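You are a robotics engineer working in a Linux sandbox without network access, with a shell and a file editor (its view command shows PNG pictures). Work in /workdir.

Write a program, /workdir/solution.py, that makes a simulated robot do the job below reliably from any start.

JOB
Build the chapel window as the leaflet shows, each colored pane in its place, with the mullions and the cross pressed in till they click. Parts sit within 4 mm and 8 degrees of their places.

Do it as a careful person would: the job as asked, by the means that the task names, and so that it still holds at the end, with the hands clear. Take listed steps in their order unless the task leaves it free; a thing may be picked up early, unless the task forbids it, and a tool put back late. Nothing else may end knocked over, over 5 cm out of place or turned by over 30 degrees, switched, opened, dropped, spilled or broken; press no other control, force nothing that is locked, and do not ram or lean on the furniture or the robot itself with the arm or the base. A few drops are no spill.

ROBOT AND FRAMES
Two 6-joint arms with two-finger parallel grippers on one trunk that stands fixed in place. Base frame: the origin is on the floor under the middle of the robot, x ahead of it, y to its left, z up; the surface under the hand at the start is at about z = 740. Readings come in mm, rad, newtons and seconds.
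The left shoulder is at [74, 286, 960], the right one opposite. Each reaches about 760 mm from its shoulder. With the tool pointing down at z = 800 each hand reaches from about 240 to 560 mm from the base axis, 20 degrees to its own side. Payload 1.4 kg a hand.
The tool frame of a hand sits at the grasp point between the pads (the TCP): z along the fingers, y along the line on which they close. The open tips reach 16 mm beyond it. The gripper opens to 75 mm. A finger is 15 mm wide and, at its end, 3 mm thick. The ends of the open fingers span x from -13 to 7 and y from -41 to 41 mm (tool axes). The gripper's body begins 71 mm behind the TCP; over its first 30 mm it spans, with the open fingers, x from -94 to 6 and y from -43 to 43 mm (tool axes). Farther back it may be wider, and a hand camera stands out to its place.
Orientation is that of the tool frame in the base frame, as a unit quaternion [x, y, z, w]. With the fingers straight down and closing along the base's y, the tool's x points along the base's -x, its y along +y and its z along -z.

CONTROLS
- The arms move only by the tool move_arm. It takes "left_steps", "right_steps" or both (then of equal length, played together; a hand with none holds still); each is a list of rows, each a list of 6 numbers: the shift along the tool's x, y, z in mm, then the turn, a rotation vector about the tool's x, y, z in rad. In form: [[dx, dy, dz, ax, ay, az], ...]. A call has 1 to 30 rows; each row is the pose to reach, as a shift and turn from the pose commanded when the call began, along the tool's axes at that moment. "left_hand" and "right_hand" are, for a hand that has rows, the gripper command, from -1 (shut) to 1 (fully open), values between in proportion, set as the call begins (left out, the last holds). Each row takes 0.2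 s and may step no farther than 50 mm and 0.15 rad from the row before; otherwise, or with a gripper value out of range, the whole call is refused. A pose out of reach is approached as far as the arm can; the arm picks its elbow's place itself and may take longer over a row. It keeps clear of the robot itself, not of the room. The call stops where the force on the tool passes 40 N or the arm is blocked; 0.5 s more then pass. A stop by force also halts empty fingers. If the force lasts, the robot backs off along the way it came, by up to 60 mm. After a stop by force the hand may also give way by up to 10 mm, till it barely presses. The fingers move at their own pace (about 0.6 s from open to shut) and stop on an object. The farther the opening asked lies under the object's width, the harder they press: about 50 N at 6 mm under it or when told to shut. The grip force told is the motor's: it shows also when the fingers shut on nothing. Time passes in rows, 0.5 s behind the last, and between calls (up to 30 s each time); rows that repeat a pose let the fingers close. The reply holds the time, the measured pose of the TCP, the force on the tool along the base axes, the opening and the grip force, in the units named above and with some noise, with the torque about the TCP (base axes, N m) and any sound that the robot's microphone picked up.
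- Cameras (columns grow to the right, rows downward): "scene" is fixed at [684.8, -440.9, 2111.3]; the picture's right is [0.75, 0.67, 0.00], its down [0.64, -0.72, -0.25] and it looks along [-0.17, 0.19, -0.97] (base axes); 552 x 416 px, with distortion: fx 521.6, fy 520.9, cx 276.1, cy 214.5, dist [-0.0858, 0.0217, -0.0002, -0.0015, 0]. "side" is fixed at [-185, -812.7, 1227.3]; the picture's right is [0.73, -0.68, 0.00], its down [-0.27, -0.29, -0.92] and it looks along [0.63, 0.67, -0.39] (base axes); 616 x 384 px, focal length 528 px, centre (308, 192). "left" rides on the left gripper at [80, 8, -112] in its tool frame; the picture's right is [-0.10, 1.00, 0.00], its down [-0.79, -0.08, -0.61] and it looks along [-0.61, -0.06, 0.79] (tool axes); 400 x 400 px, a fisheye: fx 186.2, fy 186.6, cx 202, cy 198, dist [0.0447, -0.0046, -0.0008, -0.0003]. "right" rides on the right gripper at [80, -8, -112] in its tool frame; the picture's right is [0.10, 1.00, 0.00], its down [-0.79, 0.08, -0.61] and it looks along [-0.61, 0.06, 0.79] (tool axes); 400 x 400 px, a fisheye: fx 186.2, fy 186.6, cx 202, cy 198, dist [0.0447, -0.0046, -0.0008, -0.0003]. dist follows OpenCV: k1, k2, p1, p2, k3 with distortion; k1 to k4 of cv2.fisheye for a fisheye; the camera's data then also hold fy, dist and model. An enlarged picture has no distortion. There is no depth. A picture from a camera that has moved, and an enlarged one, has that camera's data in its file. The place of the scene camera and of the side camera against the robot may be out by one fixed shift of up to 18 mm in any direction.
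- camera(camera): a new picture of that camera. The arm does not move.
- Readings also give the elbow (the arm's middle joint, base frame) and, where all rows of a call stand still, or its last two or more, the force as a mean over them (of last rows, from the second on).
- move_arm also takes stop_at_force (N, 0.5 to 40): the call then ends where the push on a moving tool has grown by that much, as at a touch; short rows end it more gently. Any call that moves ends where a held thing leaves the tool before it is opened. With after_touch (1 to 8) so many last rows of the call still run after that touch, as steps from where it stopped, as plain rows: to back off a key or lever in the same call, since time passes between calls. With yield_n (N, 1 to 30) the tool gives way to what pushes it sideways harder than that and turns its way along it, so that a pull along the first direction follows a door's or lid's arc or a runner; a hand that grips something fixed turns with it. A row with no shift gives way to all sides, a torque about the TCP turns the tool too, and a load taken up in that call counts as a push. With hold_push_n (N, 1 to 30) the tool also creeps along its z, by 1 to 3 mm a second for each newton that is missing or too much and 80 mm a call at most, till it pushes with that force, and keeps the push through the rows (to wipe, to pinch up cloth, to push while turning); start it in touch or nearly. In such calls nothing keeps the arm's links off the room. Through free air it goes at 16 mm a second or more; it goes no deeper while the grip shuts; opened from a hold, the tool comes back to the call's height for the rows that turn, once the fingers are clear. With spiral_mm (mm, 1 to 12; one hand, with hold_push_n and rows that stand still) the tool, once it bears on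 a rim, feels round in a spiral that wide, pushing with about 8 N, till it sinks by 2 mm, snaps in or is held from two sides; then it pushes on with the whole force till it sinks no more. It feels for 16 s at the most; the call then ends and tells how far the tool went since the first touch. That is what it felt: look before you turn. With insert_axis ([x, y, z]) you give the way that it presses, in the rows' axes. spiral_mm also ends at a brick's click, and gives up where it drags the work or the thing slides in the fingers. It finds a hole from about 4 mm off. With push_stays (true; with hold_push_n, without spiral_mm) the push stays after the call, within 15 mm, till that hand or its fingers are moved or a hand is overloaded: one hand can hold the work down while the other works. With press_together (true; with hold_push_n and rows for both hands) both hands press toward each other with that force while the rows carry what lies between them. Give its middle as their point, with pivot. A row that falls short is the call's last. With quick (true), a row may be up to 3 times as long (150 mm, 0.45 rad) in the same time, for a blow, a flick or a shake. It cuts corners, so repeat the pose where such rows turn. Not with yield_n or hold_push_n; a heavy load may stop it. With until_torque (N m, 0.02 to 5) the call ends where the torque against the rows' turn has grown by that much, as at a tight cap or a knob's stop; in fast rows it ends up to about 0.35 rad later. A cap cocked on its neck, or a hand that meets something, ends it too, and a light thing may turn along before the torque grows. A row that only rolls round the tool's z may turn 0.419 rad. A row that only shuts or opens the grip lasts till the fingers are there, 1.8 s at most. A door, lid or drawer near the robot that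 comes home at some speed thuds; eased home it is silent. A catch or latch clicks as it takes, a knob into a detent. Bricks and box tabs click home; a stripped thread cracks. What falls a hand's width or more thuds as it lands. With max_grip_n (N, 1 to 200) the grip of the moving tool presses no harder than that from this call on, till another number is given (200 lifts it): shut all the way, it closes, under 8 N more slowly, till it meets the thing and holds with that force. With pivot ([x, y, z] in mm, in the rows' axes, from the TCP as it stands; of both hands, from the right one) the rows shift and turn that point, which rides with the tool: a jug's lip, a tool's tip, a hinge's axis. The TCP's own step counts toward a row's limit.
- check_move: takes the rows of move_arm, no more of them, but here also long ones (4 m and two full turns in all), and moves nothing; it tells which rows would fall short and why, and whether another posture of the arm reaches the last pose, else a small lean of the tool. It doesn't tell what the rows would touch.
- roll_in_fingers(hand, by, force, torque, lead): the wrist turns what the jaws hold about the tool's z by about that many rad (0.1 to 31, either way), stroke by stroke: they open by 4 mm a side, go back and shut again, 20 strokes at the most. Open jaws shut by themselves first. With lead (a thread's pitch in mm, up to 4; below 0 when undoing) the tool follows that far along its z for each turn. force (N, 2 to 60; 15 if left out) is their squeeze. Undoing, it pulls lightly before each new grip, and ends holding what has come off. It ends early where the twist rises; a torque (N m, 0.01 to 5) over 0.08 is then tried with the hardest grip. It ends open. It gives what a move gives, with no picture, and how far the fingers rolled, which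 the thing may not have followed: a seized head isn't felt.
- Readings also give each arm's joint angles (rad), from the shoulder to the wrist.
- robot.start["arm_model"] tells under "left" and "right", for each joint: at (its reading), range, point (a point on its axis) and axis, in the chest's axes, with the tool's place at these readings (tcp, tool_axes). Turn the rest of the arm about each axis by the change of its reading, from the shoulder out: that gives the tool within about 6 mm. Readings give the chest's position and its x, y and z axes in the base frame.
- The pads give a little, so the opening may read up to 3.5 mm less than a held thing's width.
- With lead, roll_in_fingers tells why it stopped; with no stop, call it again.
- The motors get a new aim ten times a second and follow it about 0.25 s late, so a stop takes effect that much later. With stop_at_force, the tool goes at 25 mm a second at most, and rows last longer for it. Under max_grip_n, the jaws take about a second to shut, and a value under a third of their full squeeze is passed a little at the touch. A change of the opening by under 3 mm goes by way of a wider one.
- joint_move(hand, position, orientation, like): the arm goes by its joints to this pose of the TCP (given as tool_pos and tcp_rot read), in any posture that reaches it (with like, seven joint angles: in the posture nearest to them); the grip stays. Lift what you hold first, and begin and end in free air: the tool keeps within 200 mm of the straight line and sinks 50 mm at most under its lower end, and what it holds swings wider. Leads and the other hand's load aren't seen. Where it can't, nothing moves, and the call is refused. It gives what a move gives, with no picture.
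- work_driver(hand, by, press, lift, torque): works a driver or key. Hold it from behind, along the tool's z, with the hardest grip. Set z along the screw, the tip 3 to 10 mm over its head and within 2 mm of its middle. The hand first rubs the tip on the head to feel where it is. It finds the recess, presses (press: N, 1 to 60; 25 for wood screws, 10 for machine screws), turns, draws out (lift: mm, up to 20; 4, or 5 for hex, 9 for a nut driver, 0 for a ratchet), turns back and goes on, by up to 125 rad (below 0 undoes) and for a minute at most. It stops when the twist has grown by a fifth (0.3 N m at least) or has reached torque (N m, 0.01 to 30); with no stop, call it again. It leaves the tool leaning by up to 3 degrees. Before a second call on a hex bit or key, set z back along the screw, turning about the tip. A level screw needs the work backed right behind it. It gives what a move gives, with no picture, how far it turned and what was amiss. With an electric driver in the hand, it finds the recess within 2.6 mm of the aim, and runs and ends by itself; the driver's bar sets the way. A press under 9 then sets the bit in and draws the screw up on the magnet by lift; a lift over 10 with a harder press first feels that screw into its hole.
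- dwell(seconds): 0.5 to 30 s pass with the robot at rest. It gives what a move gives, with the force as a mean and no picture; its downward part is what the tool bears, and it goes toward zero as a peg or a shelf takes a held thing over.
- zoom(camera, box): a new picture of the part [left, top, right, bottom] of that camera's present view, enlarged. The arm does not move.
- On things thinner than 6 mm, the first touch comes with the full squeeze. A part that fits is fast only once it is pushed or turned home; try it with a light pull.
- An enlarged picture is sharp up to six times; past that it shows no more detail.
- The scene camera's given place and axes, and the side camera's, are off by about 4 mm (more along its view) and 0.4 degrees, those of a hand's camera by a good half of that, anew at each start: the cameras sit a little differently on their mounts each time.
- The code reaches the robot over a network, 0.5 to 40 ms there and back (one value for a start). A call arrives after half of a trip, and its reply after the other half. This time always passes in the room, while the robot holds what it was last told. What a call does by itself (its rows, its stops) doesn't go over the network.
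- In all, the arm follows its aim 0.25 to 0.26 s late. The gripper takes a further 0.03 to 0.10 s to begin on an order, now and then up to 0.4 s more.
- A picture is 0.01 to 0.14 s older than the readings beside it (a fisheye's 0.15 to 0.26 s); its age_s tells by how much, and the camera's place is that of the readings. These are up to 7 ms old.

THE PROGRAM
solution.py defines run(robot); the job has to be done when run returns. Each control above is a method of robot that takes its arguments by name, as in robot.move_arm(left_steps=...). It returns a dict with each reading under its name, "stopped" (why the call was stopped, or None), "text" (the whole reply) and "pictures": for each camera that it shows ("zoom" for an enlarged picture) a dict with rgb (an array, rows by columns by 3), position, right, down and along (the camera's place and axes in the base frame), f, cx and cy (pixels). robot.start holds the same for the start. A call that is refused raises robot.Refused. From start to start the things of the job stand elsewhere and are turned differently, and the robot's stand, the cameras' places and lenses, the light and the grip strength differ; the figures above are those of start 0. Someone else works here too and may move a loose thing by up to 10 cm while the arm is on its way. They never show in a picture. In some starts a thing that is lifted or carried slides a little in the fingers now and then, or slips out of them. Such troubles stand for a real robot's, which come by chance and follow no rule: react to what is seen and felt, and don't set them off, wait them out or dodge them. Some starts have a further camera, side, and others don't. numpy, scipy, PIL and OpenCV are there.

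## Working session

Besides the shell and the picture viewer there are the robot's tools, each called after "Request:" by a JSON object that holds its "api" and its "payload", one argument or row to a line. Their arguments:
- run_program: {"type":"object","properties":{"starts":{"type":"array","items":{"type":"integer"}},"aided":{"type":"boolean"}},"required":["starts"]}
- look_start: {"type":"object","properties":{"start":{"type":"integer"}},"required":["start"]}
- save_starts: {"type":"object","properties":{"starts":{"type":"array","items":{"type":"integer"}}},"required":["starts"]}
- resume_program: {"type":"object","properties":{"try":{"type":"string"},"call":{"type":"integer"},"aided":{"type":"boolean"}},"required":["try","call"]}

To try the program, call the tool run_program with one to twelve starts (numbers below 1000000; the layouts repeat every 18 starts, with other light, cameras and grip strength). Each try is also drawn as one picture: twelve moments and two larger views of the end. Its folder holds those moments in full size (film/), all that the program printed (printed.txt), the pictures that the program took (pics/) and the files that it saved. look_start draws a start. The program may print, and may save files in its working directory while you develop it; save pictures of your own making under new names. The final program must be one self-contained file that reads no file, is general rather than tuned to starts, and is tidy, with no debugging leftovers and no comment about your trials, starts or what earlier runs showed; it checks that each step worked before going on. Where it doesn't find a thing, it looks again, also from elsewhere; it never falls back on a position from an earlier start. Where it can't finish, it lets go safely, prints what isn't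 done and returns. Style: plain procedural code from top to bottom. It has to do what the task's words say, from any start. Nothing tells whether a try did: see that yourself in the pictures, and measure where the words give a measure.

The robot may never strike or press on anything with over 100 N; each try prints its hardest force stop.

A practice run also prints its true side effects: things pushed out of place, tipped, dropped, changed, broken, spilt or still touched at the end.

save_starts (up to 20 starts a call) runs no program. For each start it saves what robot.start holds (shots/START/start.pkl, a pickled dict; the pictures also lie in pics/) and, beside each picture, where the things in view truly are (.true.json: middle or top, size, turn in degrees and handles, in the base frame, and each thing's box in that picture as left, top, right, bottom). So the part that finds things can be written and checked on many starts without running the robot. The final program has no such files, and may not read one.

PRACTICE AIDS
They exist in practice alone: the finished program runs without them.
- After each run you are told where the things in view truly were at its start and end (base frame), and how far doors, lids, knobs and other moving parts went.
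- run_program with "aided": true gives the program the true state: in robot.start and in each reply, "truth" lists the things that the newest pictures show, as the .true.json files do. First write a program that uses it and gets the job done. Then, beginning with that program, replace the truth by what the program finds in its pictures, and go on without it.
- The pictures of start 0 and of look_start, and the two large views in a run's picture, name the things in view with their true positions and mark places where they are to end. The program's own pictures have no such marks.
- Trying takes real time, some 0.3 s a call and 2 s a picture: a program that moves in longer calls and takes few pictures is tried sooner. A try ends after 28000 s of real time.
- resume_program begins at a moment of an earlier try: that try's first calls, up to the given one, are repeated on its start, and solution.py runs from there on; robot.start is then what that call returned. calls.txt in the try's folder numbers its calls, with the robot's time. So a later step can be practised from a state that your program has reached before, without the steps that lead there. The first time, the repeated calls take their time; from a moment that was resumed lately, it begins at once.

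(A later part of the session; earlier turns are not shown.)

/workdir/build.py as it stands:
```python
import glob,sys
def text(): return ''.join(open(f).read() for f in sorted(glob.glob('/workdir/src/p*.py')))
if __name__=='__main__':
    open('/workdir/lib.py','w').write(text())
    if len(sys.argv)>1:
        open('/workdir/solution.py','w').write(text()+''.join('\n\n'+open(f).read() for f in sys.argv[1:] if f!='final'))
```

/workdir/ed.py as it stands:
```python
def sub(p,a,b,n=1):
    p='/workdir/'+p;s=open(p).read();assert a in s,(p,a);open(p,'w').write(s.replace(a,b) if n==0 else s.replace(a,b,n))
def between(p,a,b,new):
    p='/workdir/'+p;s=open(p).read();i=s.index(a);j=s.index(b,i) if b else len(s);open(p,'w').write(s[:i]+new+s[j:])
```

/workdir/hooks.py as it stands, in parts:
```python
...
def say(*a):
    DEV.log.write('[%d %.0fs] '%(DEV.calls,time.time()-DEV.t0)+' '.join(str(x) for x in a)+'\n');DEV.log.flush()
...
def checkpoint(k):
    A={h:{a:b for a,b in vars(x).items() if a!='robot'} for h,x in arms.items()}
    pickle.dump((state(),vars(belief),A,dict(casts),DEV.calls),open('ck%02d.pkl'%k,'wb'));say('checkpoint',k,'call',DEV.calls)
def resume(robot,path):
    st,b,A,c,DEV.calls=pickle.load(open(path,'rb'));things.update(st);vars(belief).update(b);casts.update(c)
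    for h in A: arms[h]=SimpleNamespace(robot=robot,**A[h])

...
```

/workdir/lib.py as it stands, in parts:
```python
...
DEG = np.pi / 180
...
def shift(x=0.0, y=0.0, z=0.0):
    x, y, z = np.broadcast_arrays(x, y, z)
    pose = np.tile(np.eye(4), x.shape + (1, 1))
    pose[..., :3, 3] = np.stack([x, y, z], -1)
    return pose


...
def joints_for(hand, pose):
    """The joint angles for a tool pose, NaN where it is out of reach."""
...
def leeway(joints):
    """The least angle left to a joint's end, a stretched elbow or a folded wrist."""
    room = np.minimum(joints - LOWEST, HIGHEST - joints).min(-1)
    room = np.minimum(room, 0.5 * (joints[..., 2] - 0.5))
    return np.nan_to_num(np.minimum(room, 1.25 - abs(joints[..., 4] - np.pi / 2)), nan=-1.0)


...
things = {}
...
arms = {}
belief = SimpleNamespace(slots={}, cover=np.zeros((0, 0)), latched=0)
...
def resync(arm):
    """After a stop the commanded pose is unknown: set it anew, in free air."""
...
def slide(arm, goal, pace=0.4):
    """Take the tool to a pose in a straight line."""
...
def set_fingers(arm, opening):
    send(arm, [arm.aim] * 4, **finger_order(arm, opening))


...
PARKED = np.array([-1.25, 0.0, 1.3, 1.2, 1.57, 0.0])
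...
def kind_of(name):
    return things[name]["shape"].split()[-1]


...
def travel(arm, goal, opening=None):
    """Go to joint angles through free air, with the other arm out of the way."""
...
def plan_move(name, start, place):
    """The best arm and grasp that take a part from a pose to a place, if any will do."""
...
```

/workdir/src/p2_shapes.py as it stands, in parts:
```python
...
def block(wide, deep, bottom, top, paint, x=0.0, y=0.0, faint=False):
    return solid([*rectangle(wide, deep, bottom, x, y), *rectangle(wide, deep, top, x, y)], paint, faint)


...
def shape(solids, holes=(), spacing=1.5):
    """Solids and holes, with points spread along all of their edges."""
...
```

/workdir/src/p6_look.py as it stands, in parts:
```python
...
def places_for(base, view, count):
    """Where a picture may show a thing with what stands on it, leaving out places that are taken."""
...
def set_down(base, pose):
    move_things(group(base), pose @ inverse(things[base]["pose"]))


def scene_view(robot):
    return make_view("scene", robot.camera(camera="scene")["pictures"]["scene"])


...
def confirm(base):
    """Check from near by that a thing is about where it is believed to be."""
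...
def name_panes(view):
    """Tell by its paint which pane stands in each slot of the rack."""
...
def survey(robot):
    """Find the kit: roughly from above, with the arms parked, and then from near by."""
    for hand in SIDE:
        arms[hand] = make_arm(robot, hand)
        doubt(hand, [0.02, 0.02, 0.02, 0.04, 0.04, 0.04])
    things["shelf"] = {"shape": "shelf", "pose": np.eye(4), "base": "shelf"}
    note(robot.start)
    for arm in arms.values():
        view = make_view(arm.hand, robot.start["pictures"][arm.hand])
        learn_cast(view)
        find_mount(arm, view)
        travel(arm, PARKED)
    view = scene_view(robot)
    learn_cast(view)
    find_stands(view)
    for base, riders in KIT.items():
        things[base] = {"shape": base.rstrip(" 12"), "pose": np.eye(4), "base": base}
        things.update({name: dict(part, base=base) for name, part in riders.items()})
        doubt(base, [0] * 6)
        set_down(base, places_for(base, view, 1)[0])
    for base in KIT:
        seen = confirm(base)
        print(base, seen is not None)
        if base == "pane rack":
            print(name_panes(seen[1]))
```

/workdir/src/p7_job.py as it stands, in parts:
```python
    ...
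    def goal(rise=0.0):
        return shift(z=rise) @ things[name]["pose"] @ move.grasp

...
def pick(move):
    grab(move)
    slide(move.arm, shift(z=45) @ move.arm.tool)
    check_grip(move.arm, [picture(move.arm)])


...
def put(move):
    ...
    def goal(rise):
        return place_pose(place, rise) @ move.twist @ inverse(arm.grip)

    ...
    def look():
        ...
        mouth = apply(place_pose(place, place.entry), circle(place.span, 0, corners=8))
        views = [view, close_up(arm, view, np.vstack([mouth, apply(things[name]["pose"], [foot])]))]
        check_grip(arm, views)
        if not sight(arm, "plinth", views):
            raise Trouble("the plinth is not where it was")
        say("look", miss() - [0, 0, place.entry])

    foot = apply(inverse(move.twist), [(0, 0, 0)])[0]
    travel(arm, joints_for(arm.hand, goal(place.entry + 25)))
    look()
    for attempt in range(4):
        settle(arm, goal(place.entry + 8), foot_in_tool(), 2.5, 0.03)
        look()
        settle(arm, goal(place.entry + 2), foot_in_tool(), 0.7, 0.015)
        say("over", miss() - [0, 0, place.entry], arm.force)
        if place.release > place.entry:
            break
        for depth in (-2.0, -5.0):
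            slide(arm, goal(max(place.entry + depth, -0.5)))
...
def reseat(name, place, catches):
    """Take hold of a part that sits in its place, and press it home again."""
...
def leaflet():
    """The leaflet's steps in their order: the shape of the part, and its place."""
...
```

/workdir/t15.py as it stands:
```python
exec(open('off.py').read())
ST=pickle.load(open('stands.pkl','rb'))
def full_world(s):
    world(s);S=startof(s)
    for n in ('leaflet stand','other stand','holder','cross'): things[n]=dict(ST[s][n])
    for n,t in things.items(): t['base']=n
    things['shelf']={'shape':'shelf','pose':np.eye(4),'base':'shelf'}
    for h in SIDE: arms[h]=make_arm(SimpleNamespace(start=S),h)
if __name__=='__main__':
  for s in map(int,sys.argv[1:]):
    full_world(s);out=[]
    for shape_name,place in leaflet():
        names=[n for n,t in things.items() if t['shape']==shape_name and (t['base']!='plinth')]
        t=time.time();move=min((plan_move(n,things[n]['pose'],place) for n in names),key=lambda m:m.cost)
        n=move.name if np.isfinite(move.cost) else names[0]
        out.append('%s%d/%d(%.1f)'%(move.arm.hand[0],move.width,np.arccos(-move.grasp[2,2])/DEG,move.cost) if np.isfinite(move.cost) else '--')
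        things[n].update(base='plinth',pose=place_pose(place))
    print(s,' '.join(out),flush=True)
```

```bash
cd /workdir; ls runs | tail -3; cat runs/02*_start4/dev.txt | cut -c1-400
```

```text
018_start7
019_start7
021_start4
[5 9s] 0 0 24 760 right hand would fall short: row 12, 13, 14, 15, 16, 17, 18, 19, 20, 21, 22, 23, 24, 25, 26, 27, 28, 29, 30 (row 12: the arm would meet the robot's body; short by 8.0 mm and 0.0 rad; no clear posture reaches the last pose from here; it does with the tool turned by [0.0, 0.524, 0.0] rad about the base axes)
[6 9s] 0 0 24 800 right hand would fall short: row 28, 29, 30 (row 28: the arm would meet the robot's body; short by 9.0 mm and 0.0 rad; no clear posture reaches the last pose from here; it does with the tool turned by [0.0, 0.524, 0.0] rad about the base axes)
[7 10s] 0 0 24 850 every row is in reach
[8 10s] 0 0 0 760 every row is in reach
[9 10s] 0 0 0 800 every row is in reach
[10 10s] 0 0 0 830 every row is in reach
[11 11s] 0 0 40 800 right hand would fall short: row 10, 11, 12, 13, 14, 15, 16, 17, 18, 19, 20, 21, 22, 23, 24, 25, 26, 27, 28, 29, 30 (row 10: the arm would meet the robot's body; short by 8.0 mm and 0.0 rad; no clear posture reaches the last pose from here)
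[12 11s] 0 90 24 760 right hand would fall short: row 23, 24, 25, 26, 27, 28, 29, 30 (row 23: the arm would meet the robot's body; short by 4.0 mm and 0.0 rad; no clear posture reaches the last pose from here)
[13 12s] 0 90 24 800 right hand would fall short: row 23, 24, 25, 26, 27, 28, 29, 30 (row 23: the arm would meet the robot's body; short by 4.0 mm and 0.0 rad; no clear posture reaches the last pose from here)
[14 12s] 0 90 0 800 right hand would fall short: row 23, 24, 25, 26, 27, 28, 29, 30 (row 23: the arm would meet the robot's body; short by 4.0 mm and 0.0 rad; no clear posture reaches the last pose from here)
[15 12s] 0 90 40 800 right hand would fall short: row 23, 24, 25, 26, 27, 28, 29, 30 (row 23: the arm would meet the robot's body; short by 4.0 mm and 0.0 rad; no clear posture reaches the last pose from here)
[16 13s] 0 60 24 790 right hand would fall short: row 22, 23, 24, 25, 26, 27, 28, 29, 30 (row 22: the arm would meet the robot's body; short by 4.0 mm and 0.0 rad; no clear posture reaches the last pose from here)
[17 13s] 0 120 24 790 right hand would fall short: row 22, 23, 24, 25, 26, 27, 28, 29, 30 (row 22: the arm would meet the robot's body; short by 7.0 mm and 0.0 rad; no clear posture reaches the last pose from here)
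[18 14s] 0 150 0 800 right hand would fall short: row 16, 17, 18, 19, 20, 21, 22, 23, 24, 25, 26, 27, 28, 29, 30 (row 16: the arm would meet the robot's body; short by 3.0 mm and 0.0 rad; no clear posture reaches the last pose from here)
[19 14s] 100 40 32 790 right hand would fall short: row 16, 17, 18, 19, 20, 21, 22, 23, 24, 25, 26, 27, 28, 29, 30 (row 16: the arm would meet the robot's body; short by 8.0 mm and 0.0 rad; no clear posture reaches the last pose from here)
[20 14s] -150 0 0 770 every row is in reach
[21 15s] -150 90 0 770 right hand would fall short: row 23, 24, 25, 26, 27, 28, 29, 30 (row 23: the arm would meet the robot's body; short by 4.0 mm and 0.0 rad; no clear posture reaches the last pose from here)
[22 15s] 0 90 24 860 right hand would fall short: row 26, 27, 28, 29, 30 (row 26: the arm would meet the robot's body; short by 5.0 mm and 0.0 rad; no clear posture reaches the last pose from here; it does with the tool turned by [0.0, 0.471, 0.209] rad about the base axes)
[23 15s] 0 0 24 880 every row is in reach
```

```bash
cd /workdir && python3 - <<'EOF'
from ed import *
between('src/p2_shapes.py','    "shelf": shape(','    "finger+"','''    "shelf": shape([block(245, 860, 780, 850, "black", x=45, faint=True),
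                    block(70, 70, 850, 1700, "black", x=-45, faint=True),
                    block(140, 140, 0, 780, "black", faint=True),
                    *(block(110, 110, 850, 1000, "black", x=60, y=y, faint=True) for y in (-300, 300))]),
''')
EOF
python3 t15.py 0 1 2 3 4 5 6 7 8 > a.txt & python3 t15.py 9 10 11 12 13 14 15 16 17 > b.txt; wait; cat a.txt b.txt
```

```text
0 r38/24(0.1) r38/24(0.0) l16/24(0.1) l16/32(0.2) l16/48(0.5) l16/64(0.7) r56/40(0.3) r5/32(0.7) r56/24(0.0) r56/40(0.3) r56/32(0.2) r56/24(0.0) r56/40(0.3) r56/32(0.2) r5/32(0.6) r28/24(0.6) r38/40(0.5)
1 l38/24(0.0) l38/24(0.0) l16/40(0.3) l16/40(0.3) l16/40(0.3) l16/48(0.5) r56/40(0.4) r5/32(0.8) r5/48(1.2) r56/40(0.4) r5/32(0.8) r5/48(0.9) r56/40(0.4) r5/40(0.7) r5/48(1.9) r30/40(1.5) r10/56(0.6)
2 l38/24(0.0) l38/24(0.1) l16/32(0.2) l16/32(0.2) l16/40(0.3) l16/40(0.4) r56/56(0.6) r56/40(0.3) r56/24(0.1) r56/56(0.6) r56/40(0.3) r56/24(0.1) r5/48(0.8) r56/40(0.3) r56/24(0.1) r30/56(3.1) l38/40(0.4)
3 l38/24(0.0) l38/24(0.0) l16/32(0.3) l16/40(0.3) l16/40(0.4) l16/48(0.5) -- l56/48(0.5) -- l56/56(0.7) -- r56/56(0.7) -- l5/48(2.3) r56/48(1.5) l28/32(0.2) l38/32(0.4)
4 l38/24(0.0) l38/40(0.3) l16/24(0.0) l16/24(0.1) l16/40(0.3) l16/56(0.6) r56/40(0.4) r5/32(0.7) r56/24(0.0) r56/40(0.4) r56/32(0.2) r5/32(0.5) r56/40(0.4) r56/32(0.2) r5/32(0.5) r28/24(1.0) r10/56(0.6)
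5 l38/24(0.0) l38/24(0.0) l18/40(0.9) l18/32(0.4) l16/24(0.3) l16/24(0.0) r56/40(0.3) l5/48(0.8) r56/32(0.6) r56/40(0.3) r56/40(0.3) r56/40(0.3) r56/40(0.3) r56/40(0.3) r56/40(0.3) l30/24(1.4) l10/40(0.4)
6 l38/24(0.0) -- l16/32(0.2) l16/32(0.2) l16/40(0.3) l16/48(0.5) -- l56/48(0.6) -- l56/56(1.1) -- r56/56(1.5) -- -- -- l28/32(0.2) l38/40(0.4)
7 l38/24(0.0) l38/24(0.1) l16/24(0.0) l16/24(0.0) l16/24(0.0) l16/32(0.2) r56/40(0.3) r56/24(0.0) r56/24(0.0) r56/40(0.3) r56/24(0.0) r5/24(0.3) r56/40(0.3) r56/24(0.0) r56/24(0.0) l28/24(0.1) l10/40(0.3)
8 l38/24(0.0) l38/24(0.0) l16/24(0.0) l16/24(0.0) l16/24(0.0) l16/24(0.0) r56/48(0.6) l56/32(0.3) -- l56/48(0.5) l56/48(1.1) -- r56/48(0.6) r5/48(0.8) l56/56(1.9) l28/24(0.1) l38/32(0.3)
9 l38/24(0.0) l38/24(0.0) l16/56(0.7) l16/40(0.4) l16/32(0.2) l16/24(0.0) r56/32(0.2) r5/31(4.5) -- r5/48(1.5) r56/40(0.4) -- r56/32(0.2) l5/48(1.0) -- l30/48(1.7) l10/56(1.4)
10 l38/24(0.0) -- l16/24(0.2) l16/24(1.2) -- -- r56/48(0.5) l5/32(0.6) -- r56/48(0.5) r56/48(0.6) r56/56(0.8) r56/48(0.5) r56/56(0.6) r56/48(2.4) l30/24(1.3) l10/40(0.3)
11 l38/24(0.1) l38/24(0.0) r16/56(0.6) l18/48(0.6) l16/40(0.3) l16/48(0.5) r56/24(0.0) r56/24(0.0) r56/24(0.1) r56/24(0.0) r56/24(0.0) r56/24(0.1) r56/24(0.0) r56/24(0.0) r56/24(0.1) r28/24(0.0) l10/56(0.6)
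12 l38/24(0.0) l38/24(0.0) l16/24(0.1) l16/24(0.1) l16/32(0.2) l16/32(0.2) -- l5/48(0.8) r5/48(0.9) l5/40(1.5) r56/48(1.8) r56/48(0.5) l5/48(1.6) r56/56(0.8) r56/48(0.5) l28/32(0.2) l38/32(0.4)
13 l38/24(0.1) l38/40(0.3) l16/24(0.0) l16/32(0.2) l16/40(0.4) r16/48(0.5) r56/32(0.2) r56/24(0.0) r56/24(0.0) r56/32(0.2) r56/24(0.0) r5/24(0.4) r56/32(0.2) r56/24(0.0) r56/15(0.1) r28/24(0.1) l10/56(0.9)
14 r38/24(0.0) l38/24(0.3) l16/64(0.9) l16/48(0.5) l16/32(0.2) l16/24(0.0) r56/32(0.2) r56/40(0.3) -- r56/32(0.2) r56/40(0.3) r56/48(0.5) r56/32(0.2) r56/40(0.3) r56/48(0.5) l30/48(1.7) l10/56(1.1)
15 l38/24(0.0) l38/24(0.0) l16/24(0.0) l16/24(0.1) l16/48(0.5) l16/64(1.1) r56/32(0.2) r5/32(1.0) r5/48(1.0) r56/32(0.2) r56/48(0.5) r5/48(0.9) r56/32(0.2) r5/40(0.6) r5/40(1.9) l30/40(1.5) r10/64(0.7)
16 l38/24(0.0) r38/32(0.2) l16/24(0.0) l16/24(0.0) l16/32(0.2) l16/48(0.5) r56/56(0.6) r56/40(0.4) r56/32(0.2) r56/56(0.6) r56/40(0.4) r56/32(0.2) r56/48(0.8) r56/40(0.4) r56/32(0.2) l28/40(0.3) l10/56(0.7)
17 l38/24(0.0) l38/40(0.3) l16/24(0.1) l16/32(0.2) l16/48(0.5) l16/64(0.8) r56/40(0.3) r5/40(0.6) r56/24(0.0) r56/40(0.3) r56/24(0.1) r56/24(0.0) r56/40(0.3) r56/24(0.1) r56/24(0.0) r28/24(0.4) r10/56(0.6)
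```

```bash
cd /workdir && python3 - <<'EOF'
from ed import *
sub('src/p7_job.py','''    travel(arm, joints_for(arm.hand, goal(place.entry + 25)))
    look()
''','''    asides = (-40, 40) if kind_of(name) == "gable" and move.width == 30 else (0,)
    hovers = joints_for(arm.hand, goal(place.entry + 25) @ shift(y=np.array(asides)))
    travel(arm, hovers[leeway(hovers).argmax()])
    look()
''')
sub('src/p6_look.py','''        print(base, seen is not None)
        if base == "pane rack":
            print(name_panes(seen[1]))''','''        say(base, seen is not None)
        if base == "pane rack":
            say(name_panes(seen[1]))''')
EOF
cat > e3.py <<'EOF'
FROM=None
def snapshot(robot,tag):
    for cam in ('scene','left','right'):
        p=robot.camera(camera=cam)['pictures'][cam];cv2.imwrite('tr_%s_%s.png'%(tag,cam),p['rgb'][:,:,::-1])
@guarded
def run(robot):
    if FROM: resume(robot,'/workdir/runs/%s/ck%02d.pkl'%FROM)
    else: survey(robot)
    steps=leaflet();placed={}
    for k,(shape_name,place) in enumerate(steps):
        if FROM and k<FROM[1]: continue
        checkpoint(k)
        for attempt in range(2):
            names=[n for n,t in things.items() if t['shape']==shape_name and t['base']!='plinth']
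            move=min((plan_move(n,things[n]['pose'],place) for n in names),key=lambda m:m.cost)
            say('=====',shape_name,'cost %.2f'%move.cost)
            if not np.isfinite(move.cost): break
            say(move.name,move.arm.hand,move.width,'tilt %.0f'%(np.arccos(-move.grasp[2,2])/DEG))
            try:
                pick(move);put(move);placed[k]=move.name
                if 'pane' in shape_name and belief.latched<4:
                    for j in (2+(k-6)%3,3+(k-6)%3):
                        if belief.latched<4: reseat(placed[j],steps[j][1],4)
                if shape_name=='gable' and belief.latched<4: reseat('gable',place,4)
                if shape_name=='cross':
                    for _ in range(2):
                        if belief.latched<5: reseat('cross',place,5)
                break
            except Trouble as e:
                say('TROUBLE',e);arm=move.arm;snapshot(robot,'%d_%d'%(k,attempt))
                was=arm.held;arm.held=None;resync(arm);set_fingers(arm,70);slide(arm,shift(z=40)@arm.tool)
                travel(arm,PARKED);snapshot(robot,'%d_%db'%(k,attempt))
                if was:
                    if 'mullion' in was: return
                    del things[was];break
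                base=things[move.name]['base'];v=scene_view(robot)
                set_down(base,places_for(base,v,1)[0]);say('confirm',confirm(base) is not None)
    for arm in arms.values(): travel(arm,PARKED)
    say('END latched',belief.latched)
EOF
python3 build.py hooks.py e3.py
```

```text
(no output)
```

Request:
{"api": "run_program", "payload": {
  "starts": [0,1,11,13],
  "aided": true
}}

```text
start 0: the program ran to its end; ended at 1746 s after 887 calls; force stops 0; side effects: cw gable is still touched; picture: runs/022_start0/film.png
truly, at the start (base frame, mm): window plinth middle [483.0, -50.0, 752.0], turned -91.0 degrees; flameless tea light middle [377.0, -8.0, 758.0], turned 123.0 degrees; flameless tea light middle [332.0, 138.0, 758.0], turned -82.0 degrees; green pane middle [354.0, -466.0, 766.0], turned -89.0 degrees; red pane middle [280.0, -317.0, 766.0], turned -89.0 degrees; green pane middle [422.0, -389.0, 766.0], turned -89.0 degrees; blue pane middle [284.0, -467.0, 766.0], turned -89.0 degrees; yellow pane middle [420.0, -314.0, 766.0], turned -89.0 degrees; blue pane middle [350.0, -316.0, 766.0], turned -89.0 degrees; purple pane middle [424.0, -464.0, 766.0], turned -89.0 degrees; white pane middle [352.0, -391.0, 766.0], turned -89.0 degrees; purple pane middle [282.0, -392.0, 766.0], turned -89.0 degrees; window gable middle [287.0, -115.0, 775.0], turned 79.0 degrees; grooved mullion middle [592.0, 304.0, 820.0], turned -107.0 degrees; grooved mullion middle [575.0, 250.0, 820.0], turned -107.0 degrees; grooved mullion middle [558.0, 197.0, 820.0], turned -107.0 degrees
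truly, at the end (base frame, mm): window plinth middle [486.0, -48.0, 752.0], turned -91.0 degrees; flameless tea light middle [515.0, -99.0, 776.0], turned 93.0 degrees; flameless tea light middle [517.0, 1.0, 776.0], turned -72.0 degrees; green pane middle [460.0, 18.0, 784.0], turned -92.0 degrees; red pane middle [458.0, -47.0, 784.0], turned 89.0 degrees; green pane middle [457.0, -112.0, 784.0], turned -91.0 degrees; blue pane middle [463.0, 17.0, 825.0], turned -97.0 degrees; yellow pane middle [459.0, -46.0, 824.0], turned -91.0 degrees; blue pane middle [457.0, -111.0, 824.0], turned -91.0 degrees; purple pane middle [464.0, 25.0, 865.0], turned -94.0 degrees; white pane middle [459.0, -44.0, 865.0], turned -91.0 degrees; purple pane middle [456.0, -112.0, 864.0], turned 91.0 degrees; window gable middle [457.0, -49.0, 927.0], turned 89.0 degrees; grooved mullion middle [457.0, -144.0, 823.0], turned -91.0 degrees; grooved mullion middle [458.0, -77.0, 824.0], turned -92.0 degrees; grooved mullion middle [459.0, -14.0, 823.0], turned -91.0 degrees

start 1: the program ran to its end; ended at 781 s after 377 calls; force stops 0; side effects: cw post1 is still touched; picture: runs/022_start1/film.png
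truly, at the start (base frame, mm): window plinth middle [486.0, -16.0, 752.0], turned 54.0 degrees; flameless tea light middle [381.0, 280.0, 758.0], turned 28.0 degrees; flameless tea light middle [393.0, 401.0, 758.0], turned -97.0 degrees; green pane middle [428.0, -399.0, 766.0], turned -96.0 degrees; red pane middle [374.0, -242.0, 766.0], turned -96.0 degrees; green pane middle [505.0, -332.0, 766.0], turned -96.0 degrees; blue pane middle [358.0, -392.0, 766.0], turned -96.0 degrees; yellow pane middle [513.0, -257.0, 766.0], turned -96.0 degrees; blue pane middle [443.0, -250.0, 766.0], turned -96.0 degrees; purple pane middle [497.0, -406.0, 766.0], turned -96.0 degrees; white pane middle [435.0, -324.0, 766.0], turned -96.0 degrees; purple pane middle [366.0, -317.0, 766.0], turned -96.0 degrees; window gable middle [309.0, -8.0, 775.0], turned 83.0 degrees; grooved mullion middle [539.0, 341.0, 820.0], turned -67.0 degrees; grooved mullion middle [562.0, 290.0, 820.0], turned -67.0 degrees; grooved mullion middle [584.0, 238.0, 820.0], turned -67.0 degrees
truly, at the end (base frame, mm): window plinth middle [686.0, 138.0, 766.0], turned 61.0 degrees; flameless tea light middle [813.0, 105.0, 756.0], turned -15.0 degrees; flameless tea light middle [596.0, 129.0, 759.0], turned -157.0 degrees; green pane middle [874.0, 148.0, 745.0], turned 93.0 degrees; red pane middle [794.0, -21.0, 745.0], turned 119.0 degrees; green pane middle [505.0, -333.0, 766.0], turned -96.0 degrees; blue pane middle [358.0, -392.0, 766.0], turned -96.0 degrees; yellow pane middle [905.0, -41.0, 742.0], turned -87.0 degrees; blue pane middle [700.0, 160.0, 781.0], turned -112.0 degrees; purple pane middle [497.0, -406.0, 766.0], turned -96.0 degrees; white pane middle [435.0,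 -324.0, 766.0], turned -96.0 degrees; purple pane middle [366.0, -317.0, 766.0], turned -96.0 degrees; window gable middle [309.0, -8.0, 775.0], turned 83.0 degrees; grooved mullion middle [741.0, 143.0, 831.0], turned -119.0 degrees; grooved mullion middle [167.0, 628.0, 1073.0], turned -19.0 degrees; grooved mullion middle [525.0, 93.0, 749.0], turned -70.0 degrees

start 11: the program ran to its end; ended at 1228 s after 616 calls; force stops 0; side effects: none; picture: runs/022_start11/film.png
truly, at the start (base frame, mm): window plinth middle [403.0, -83.0, 752.0], turned 95.0 degrees; flameless tea light middle [333.0, 219.0, 758.0], turned -120.0 degrees; flameless tea light middle [504.0, 356.0, 758.0], turned -174.0 degrees; green pane middle [463.0, -478.0, 766.0], turned -66.0 degrees; red pane middle [337.0, -371.0, 766.0], turned -66.0 degrees; green pane middle [496.0, -381.0, 766.0], turned -66.0 degrees; blue pane middle [399.0, -507.0, 766.0], turned -66.0 degrees; yellow pane middle [465.0, -313.0, 766.0], turned -66.0 degrees; blue pane middle [401.0, -342.0, 766.0], turned -66.0 degrees; purple pane middle [527.0, -449.0, 766.0], turned -66.0 degrees; white pane middle [432.0, -410.0, 766.0], turned -66.0 degrees; purple pane middle [368.0, -439.0, 766.0], turned -66.0 degrees; window gable middle [272.0, -69.0, 775.0], turned 101.0 degrees; grooved mullion middle [531.0, 201.0, 820.0], turned -69.0 degrees; grooved mullion middle [551.0, 149.0, 820.0], turned -69.0 degrees; grooved mullion middle [571.0, 97.0, 820.0], turned -69.0 degrees
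truly, at the end (base frame, mm): window plinth middle [401.0, -80.0, 752.0], turned 95.0 degrees; flameless tea light middle [367.0, -34.0, 776.0], turned 115.0 degrees; flameless tea light middle [376.0, -133.0, 776.0], turned 141.0 degrees; green pane middle [423.0, -14.0, 784.0], turned -85.0 degrees; red pane middle [429.0, -78.0, 784.0], turned -85.0 degrees; green pane middle [435.0, -142.0, 784.0], turned -85.0 degrees; blue pane middle [423.0, -14.0, 824.0], turned -85.0 degrees; yellow pane middle [429.0, -78.0, 824.0], turned -85.0 degrees; blue pane middle [435.0, -142.0, 824.0], turned -85.0 degrees; purple pane middle [423.0, -14.0, 864.0], turned -85.0 degrees; white pane middle [429.0, -78.0, 864.0], turned -85.0 degrees; purple pane middle [435.0, -142.0, 864.0], turned -85.0 degrees; window gable middle [429.0, -78.0, 921.0], turned 96.0 degrees; grooved mullion middle [426.0, -46.0, 822.0], turned -85.0 degrees; grooved mullion middle [432.0, -109.0, 822.0], turned -85.0 degrees; grooved mullion middle [420.0, 18.0, 822.0], turned -85.0 degrees

start 13: the program ran to its end; ended at 527 s after 257 calls; force stops 0; side effects: none; picture: runs/022_start13/film.png
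truly, at the start (base frame, mm): window plinth middle [445.0, -85.0, 752.0], turned -97.0 degrees; flameless tea light middle [306.0, 355.0, 758.0], turned 176.0 degrees; flameless tea light middle [534.0, 132.0, 758.0], turned 175.0 degrees; green pane middle [334.0, -485.0, 766.0], turned -115.0 degrees; red pane middle [335.0, -319.0, 766.0], turned -115.0 degrees; green pane middle [430.0, -447.0, 766.0], turned -115.0 degrees; blue pane middle [271.0, -455.0, 766.0], turned -115.0 degrees; yellow pane middle [461.0, -379.0, 766.0], turned -115.0 degrees; blue pane middle [398.0, -349.0, 766.0], turned -115.0 degrees; purple pane middle [398.0, -514.0, 766.0], turned -115.0 degrees; white pane middle [366.0, -417.0, 766.0], turned -115.0 degrees; purple pane middle [303.0, -387.0, 766.0], turned -115.0 degrees; window gable middle [263.0, -104.0, 775.0], turned 51.0 degrees; grooved mullion middle [423.0, 277.0, 820.0], turned -79.0 degrees; grooved mullion middle [433.0, 222.0, 820.0], turned -79.0 degrees; grooved mullion middle [444.0, 167.0, 820.0], turned -79.0 degrees
truly, at the end (base frame, mm): window plinth middle [445.0, -86.0, 752.0], turned -97.0 degrees; flameless tea light middle [481.0, -40.0, 776.0], turned 101.0 degrees; flameless tea light middle [467.0, -140.0, 776.0], turned -161.0 degrees; green pane middle [334.0, -485.0, 766.0], turned -115.0 degrees; red pane middle [335.0, -319.0, 766.0], turned -115.0 degrees; green pane middle [430.0, -447.0, 766.0], turned -115.0 degrees; blue pane middle [271.0, -455.0, 766.0], turned -115.0 degrees; yellow pane middle [461.0, -379.0, 766.0], turned -115.0 degrees; blue pane middle [398.0, -349.0, 766.0], turned -115.0 degrees; purple pane middle [398.0, -514.0, 766.0], turned -115.0 degrees;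 white pane middle [366.0, -417.0, 766.0], turned -115.0 degrees; purple pane middle [303.0, -387.0, 766.0], turned -115.0 degrees; window gable middle [263.0, -104.0, 775.0], turned 51.0 degrees; grooved mullion middle [405.0, -178.0, 823.0], turned -97.0 degrees; grooved mullion middle [413.0, -114.0, 823.0], turned -97.0 degrees; grooved mullion middle [421.0, -51.0, 823.0], turned -97.0 degrees
```

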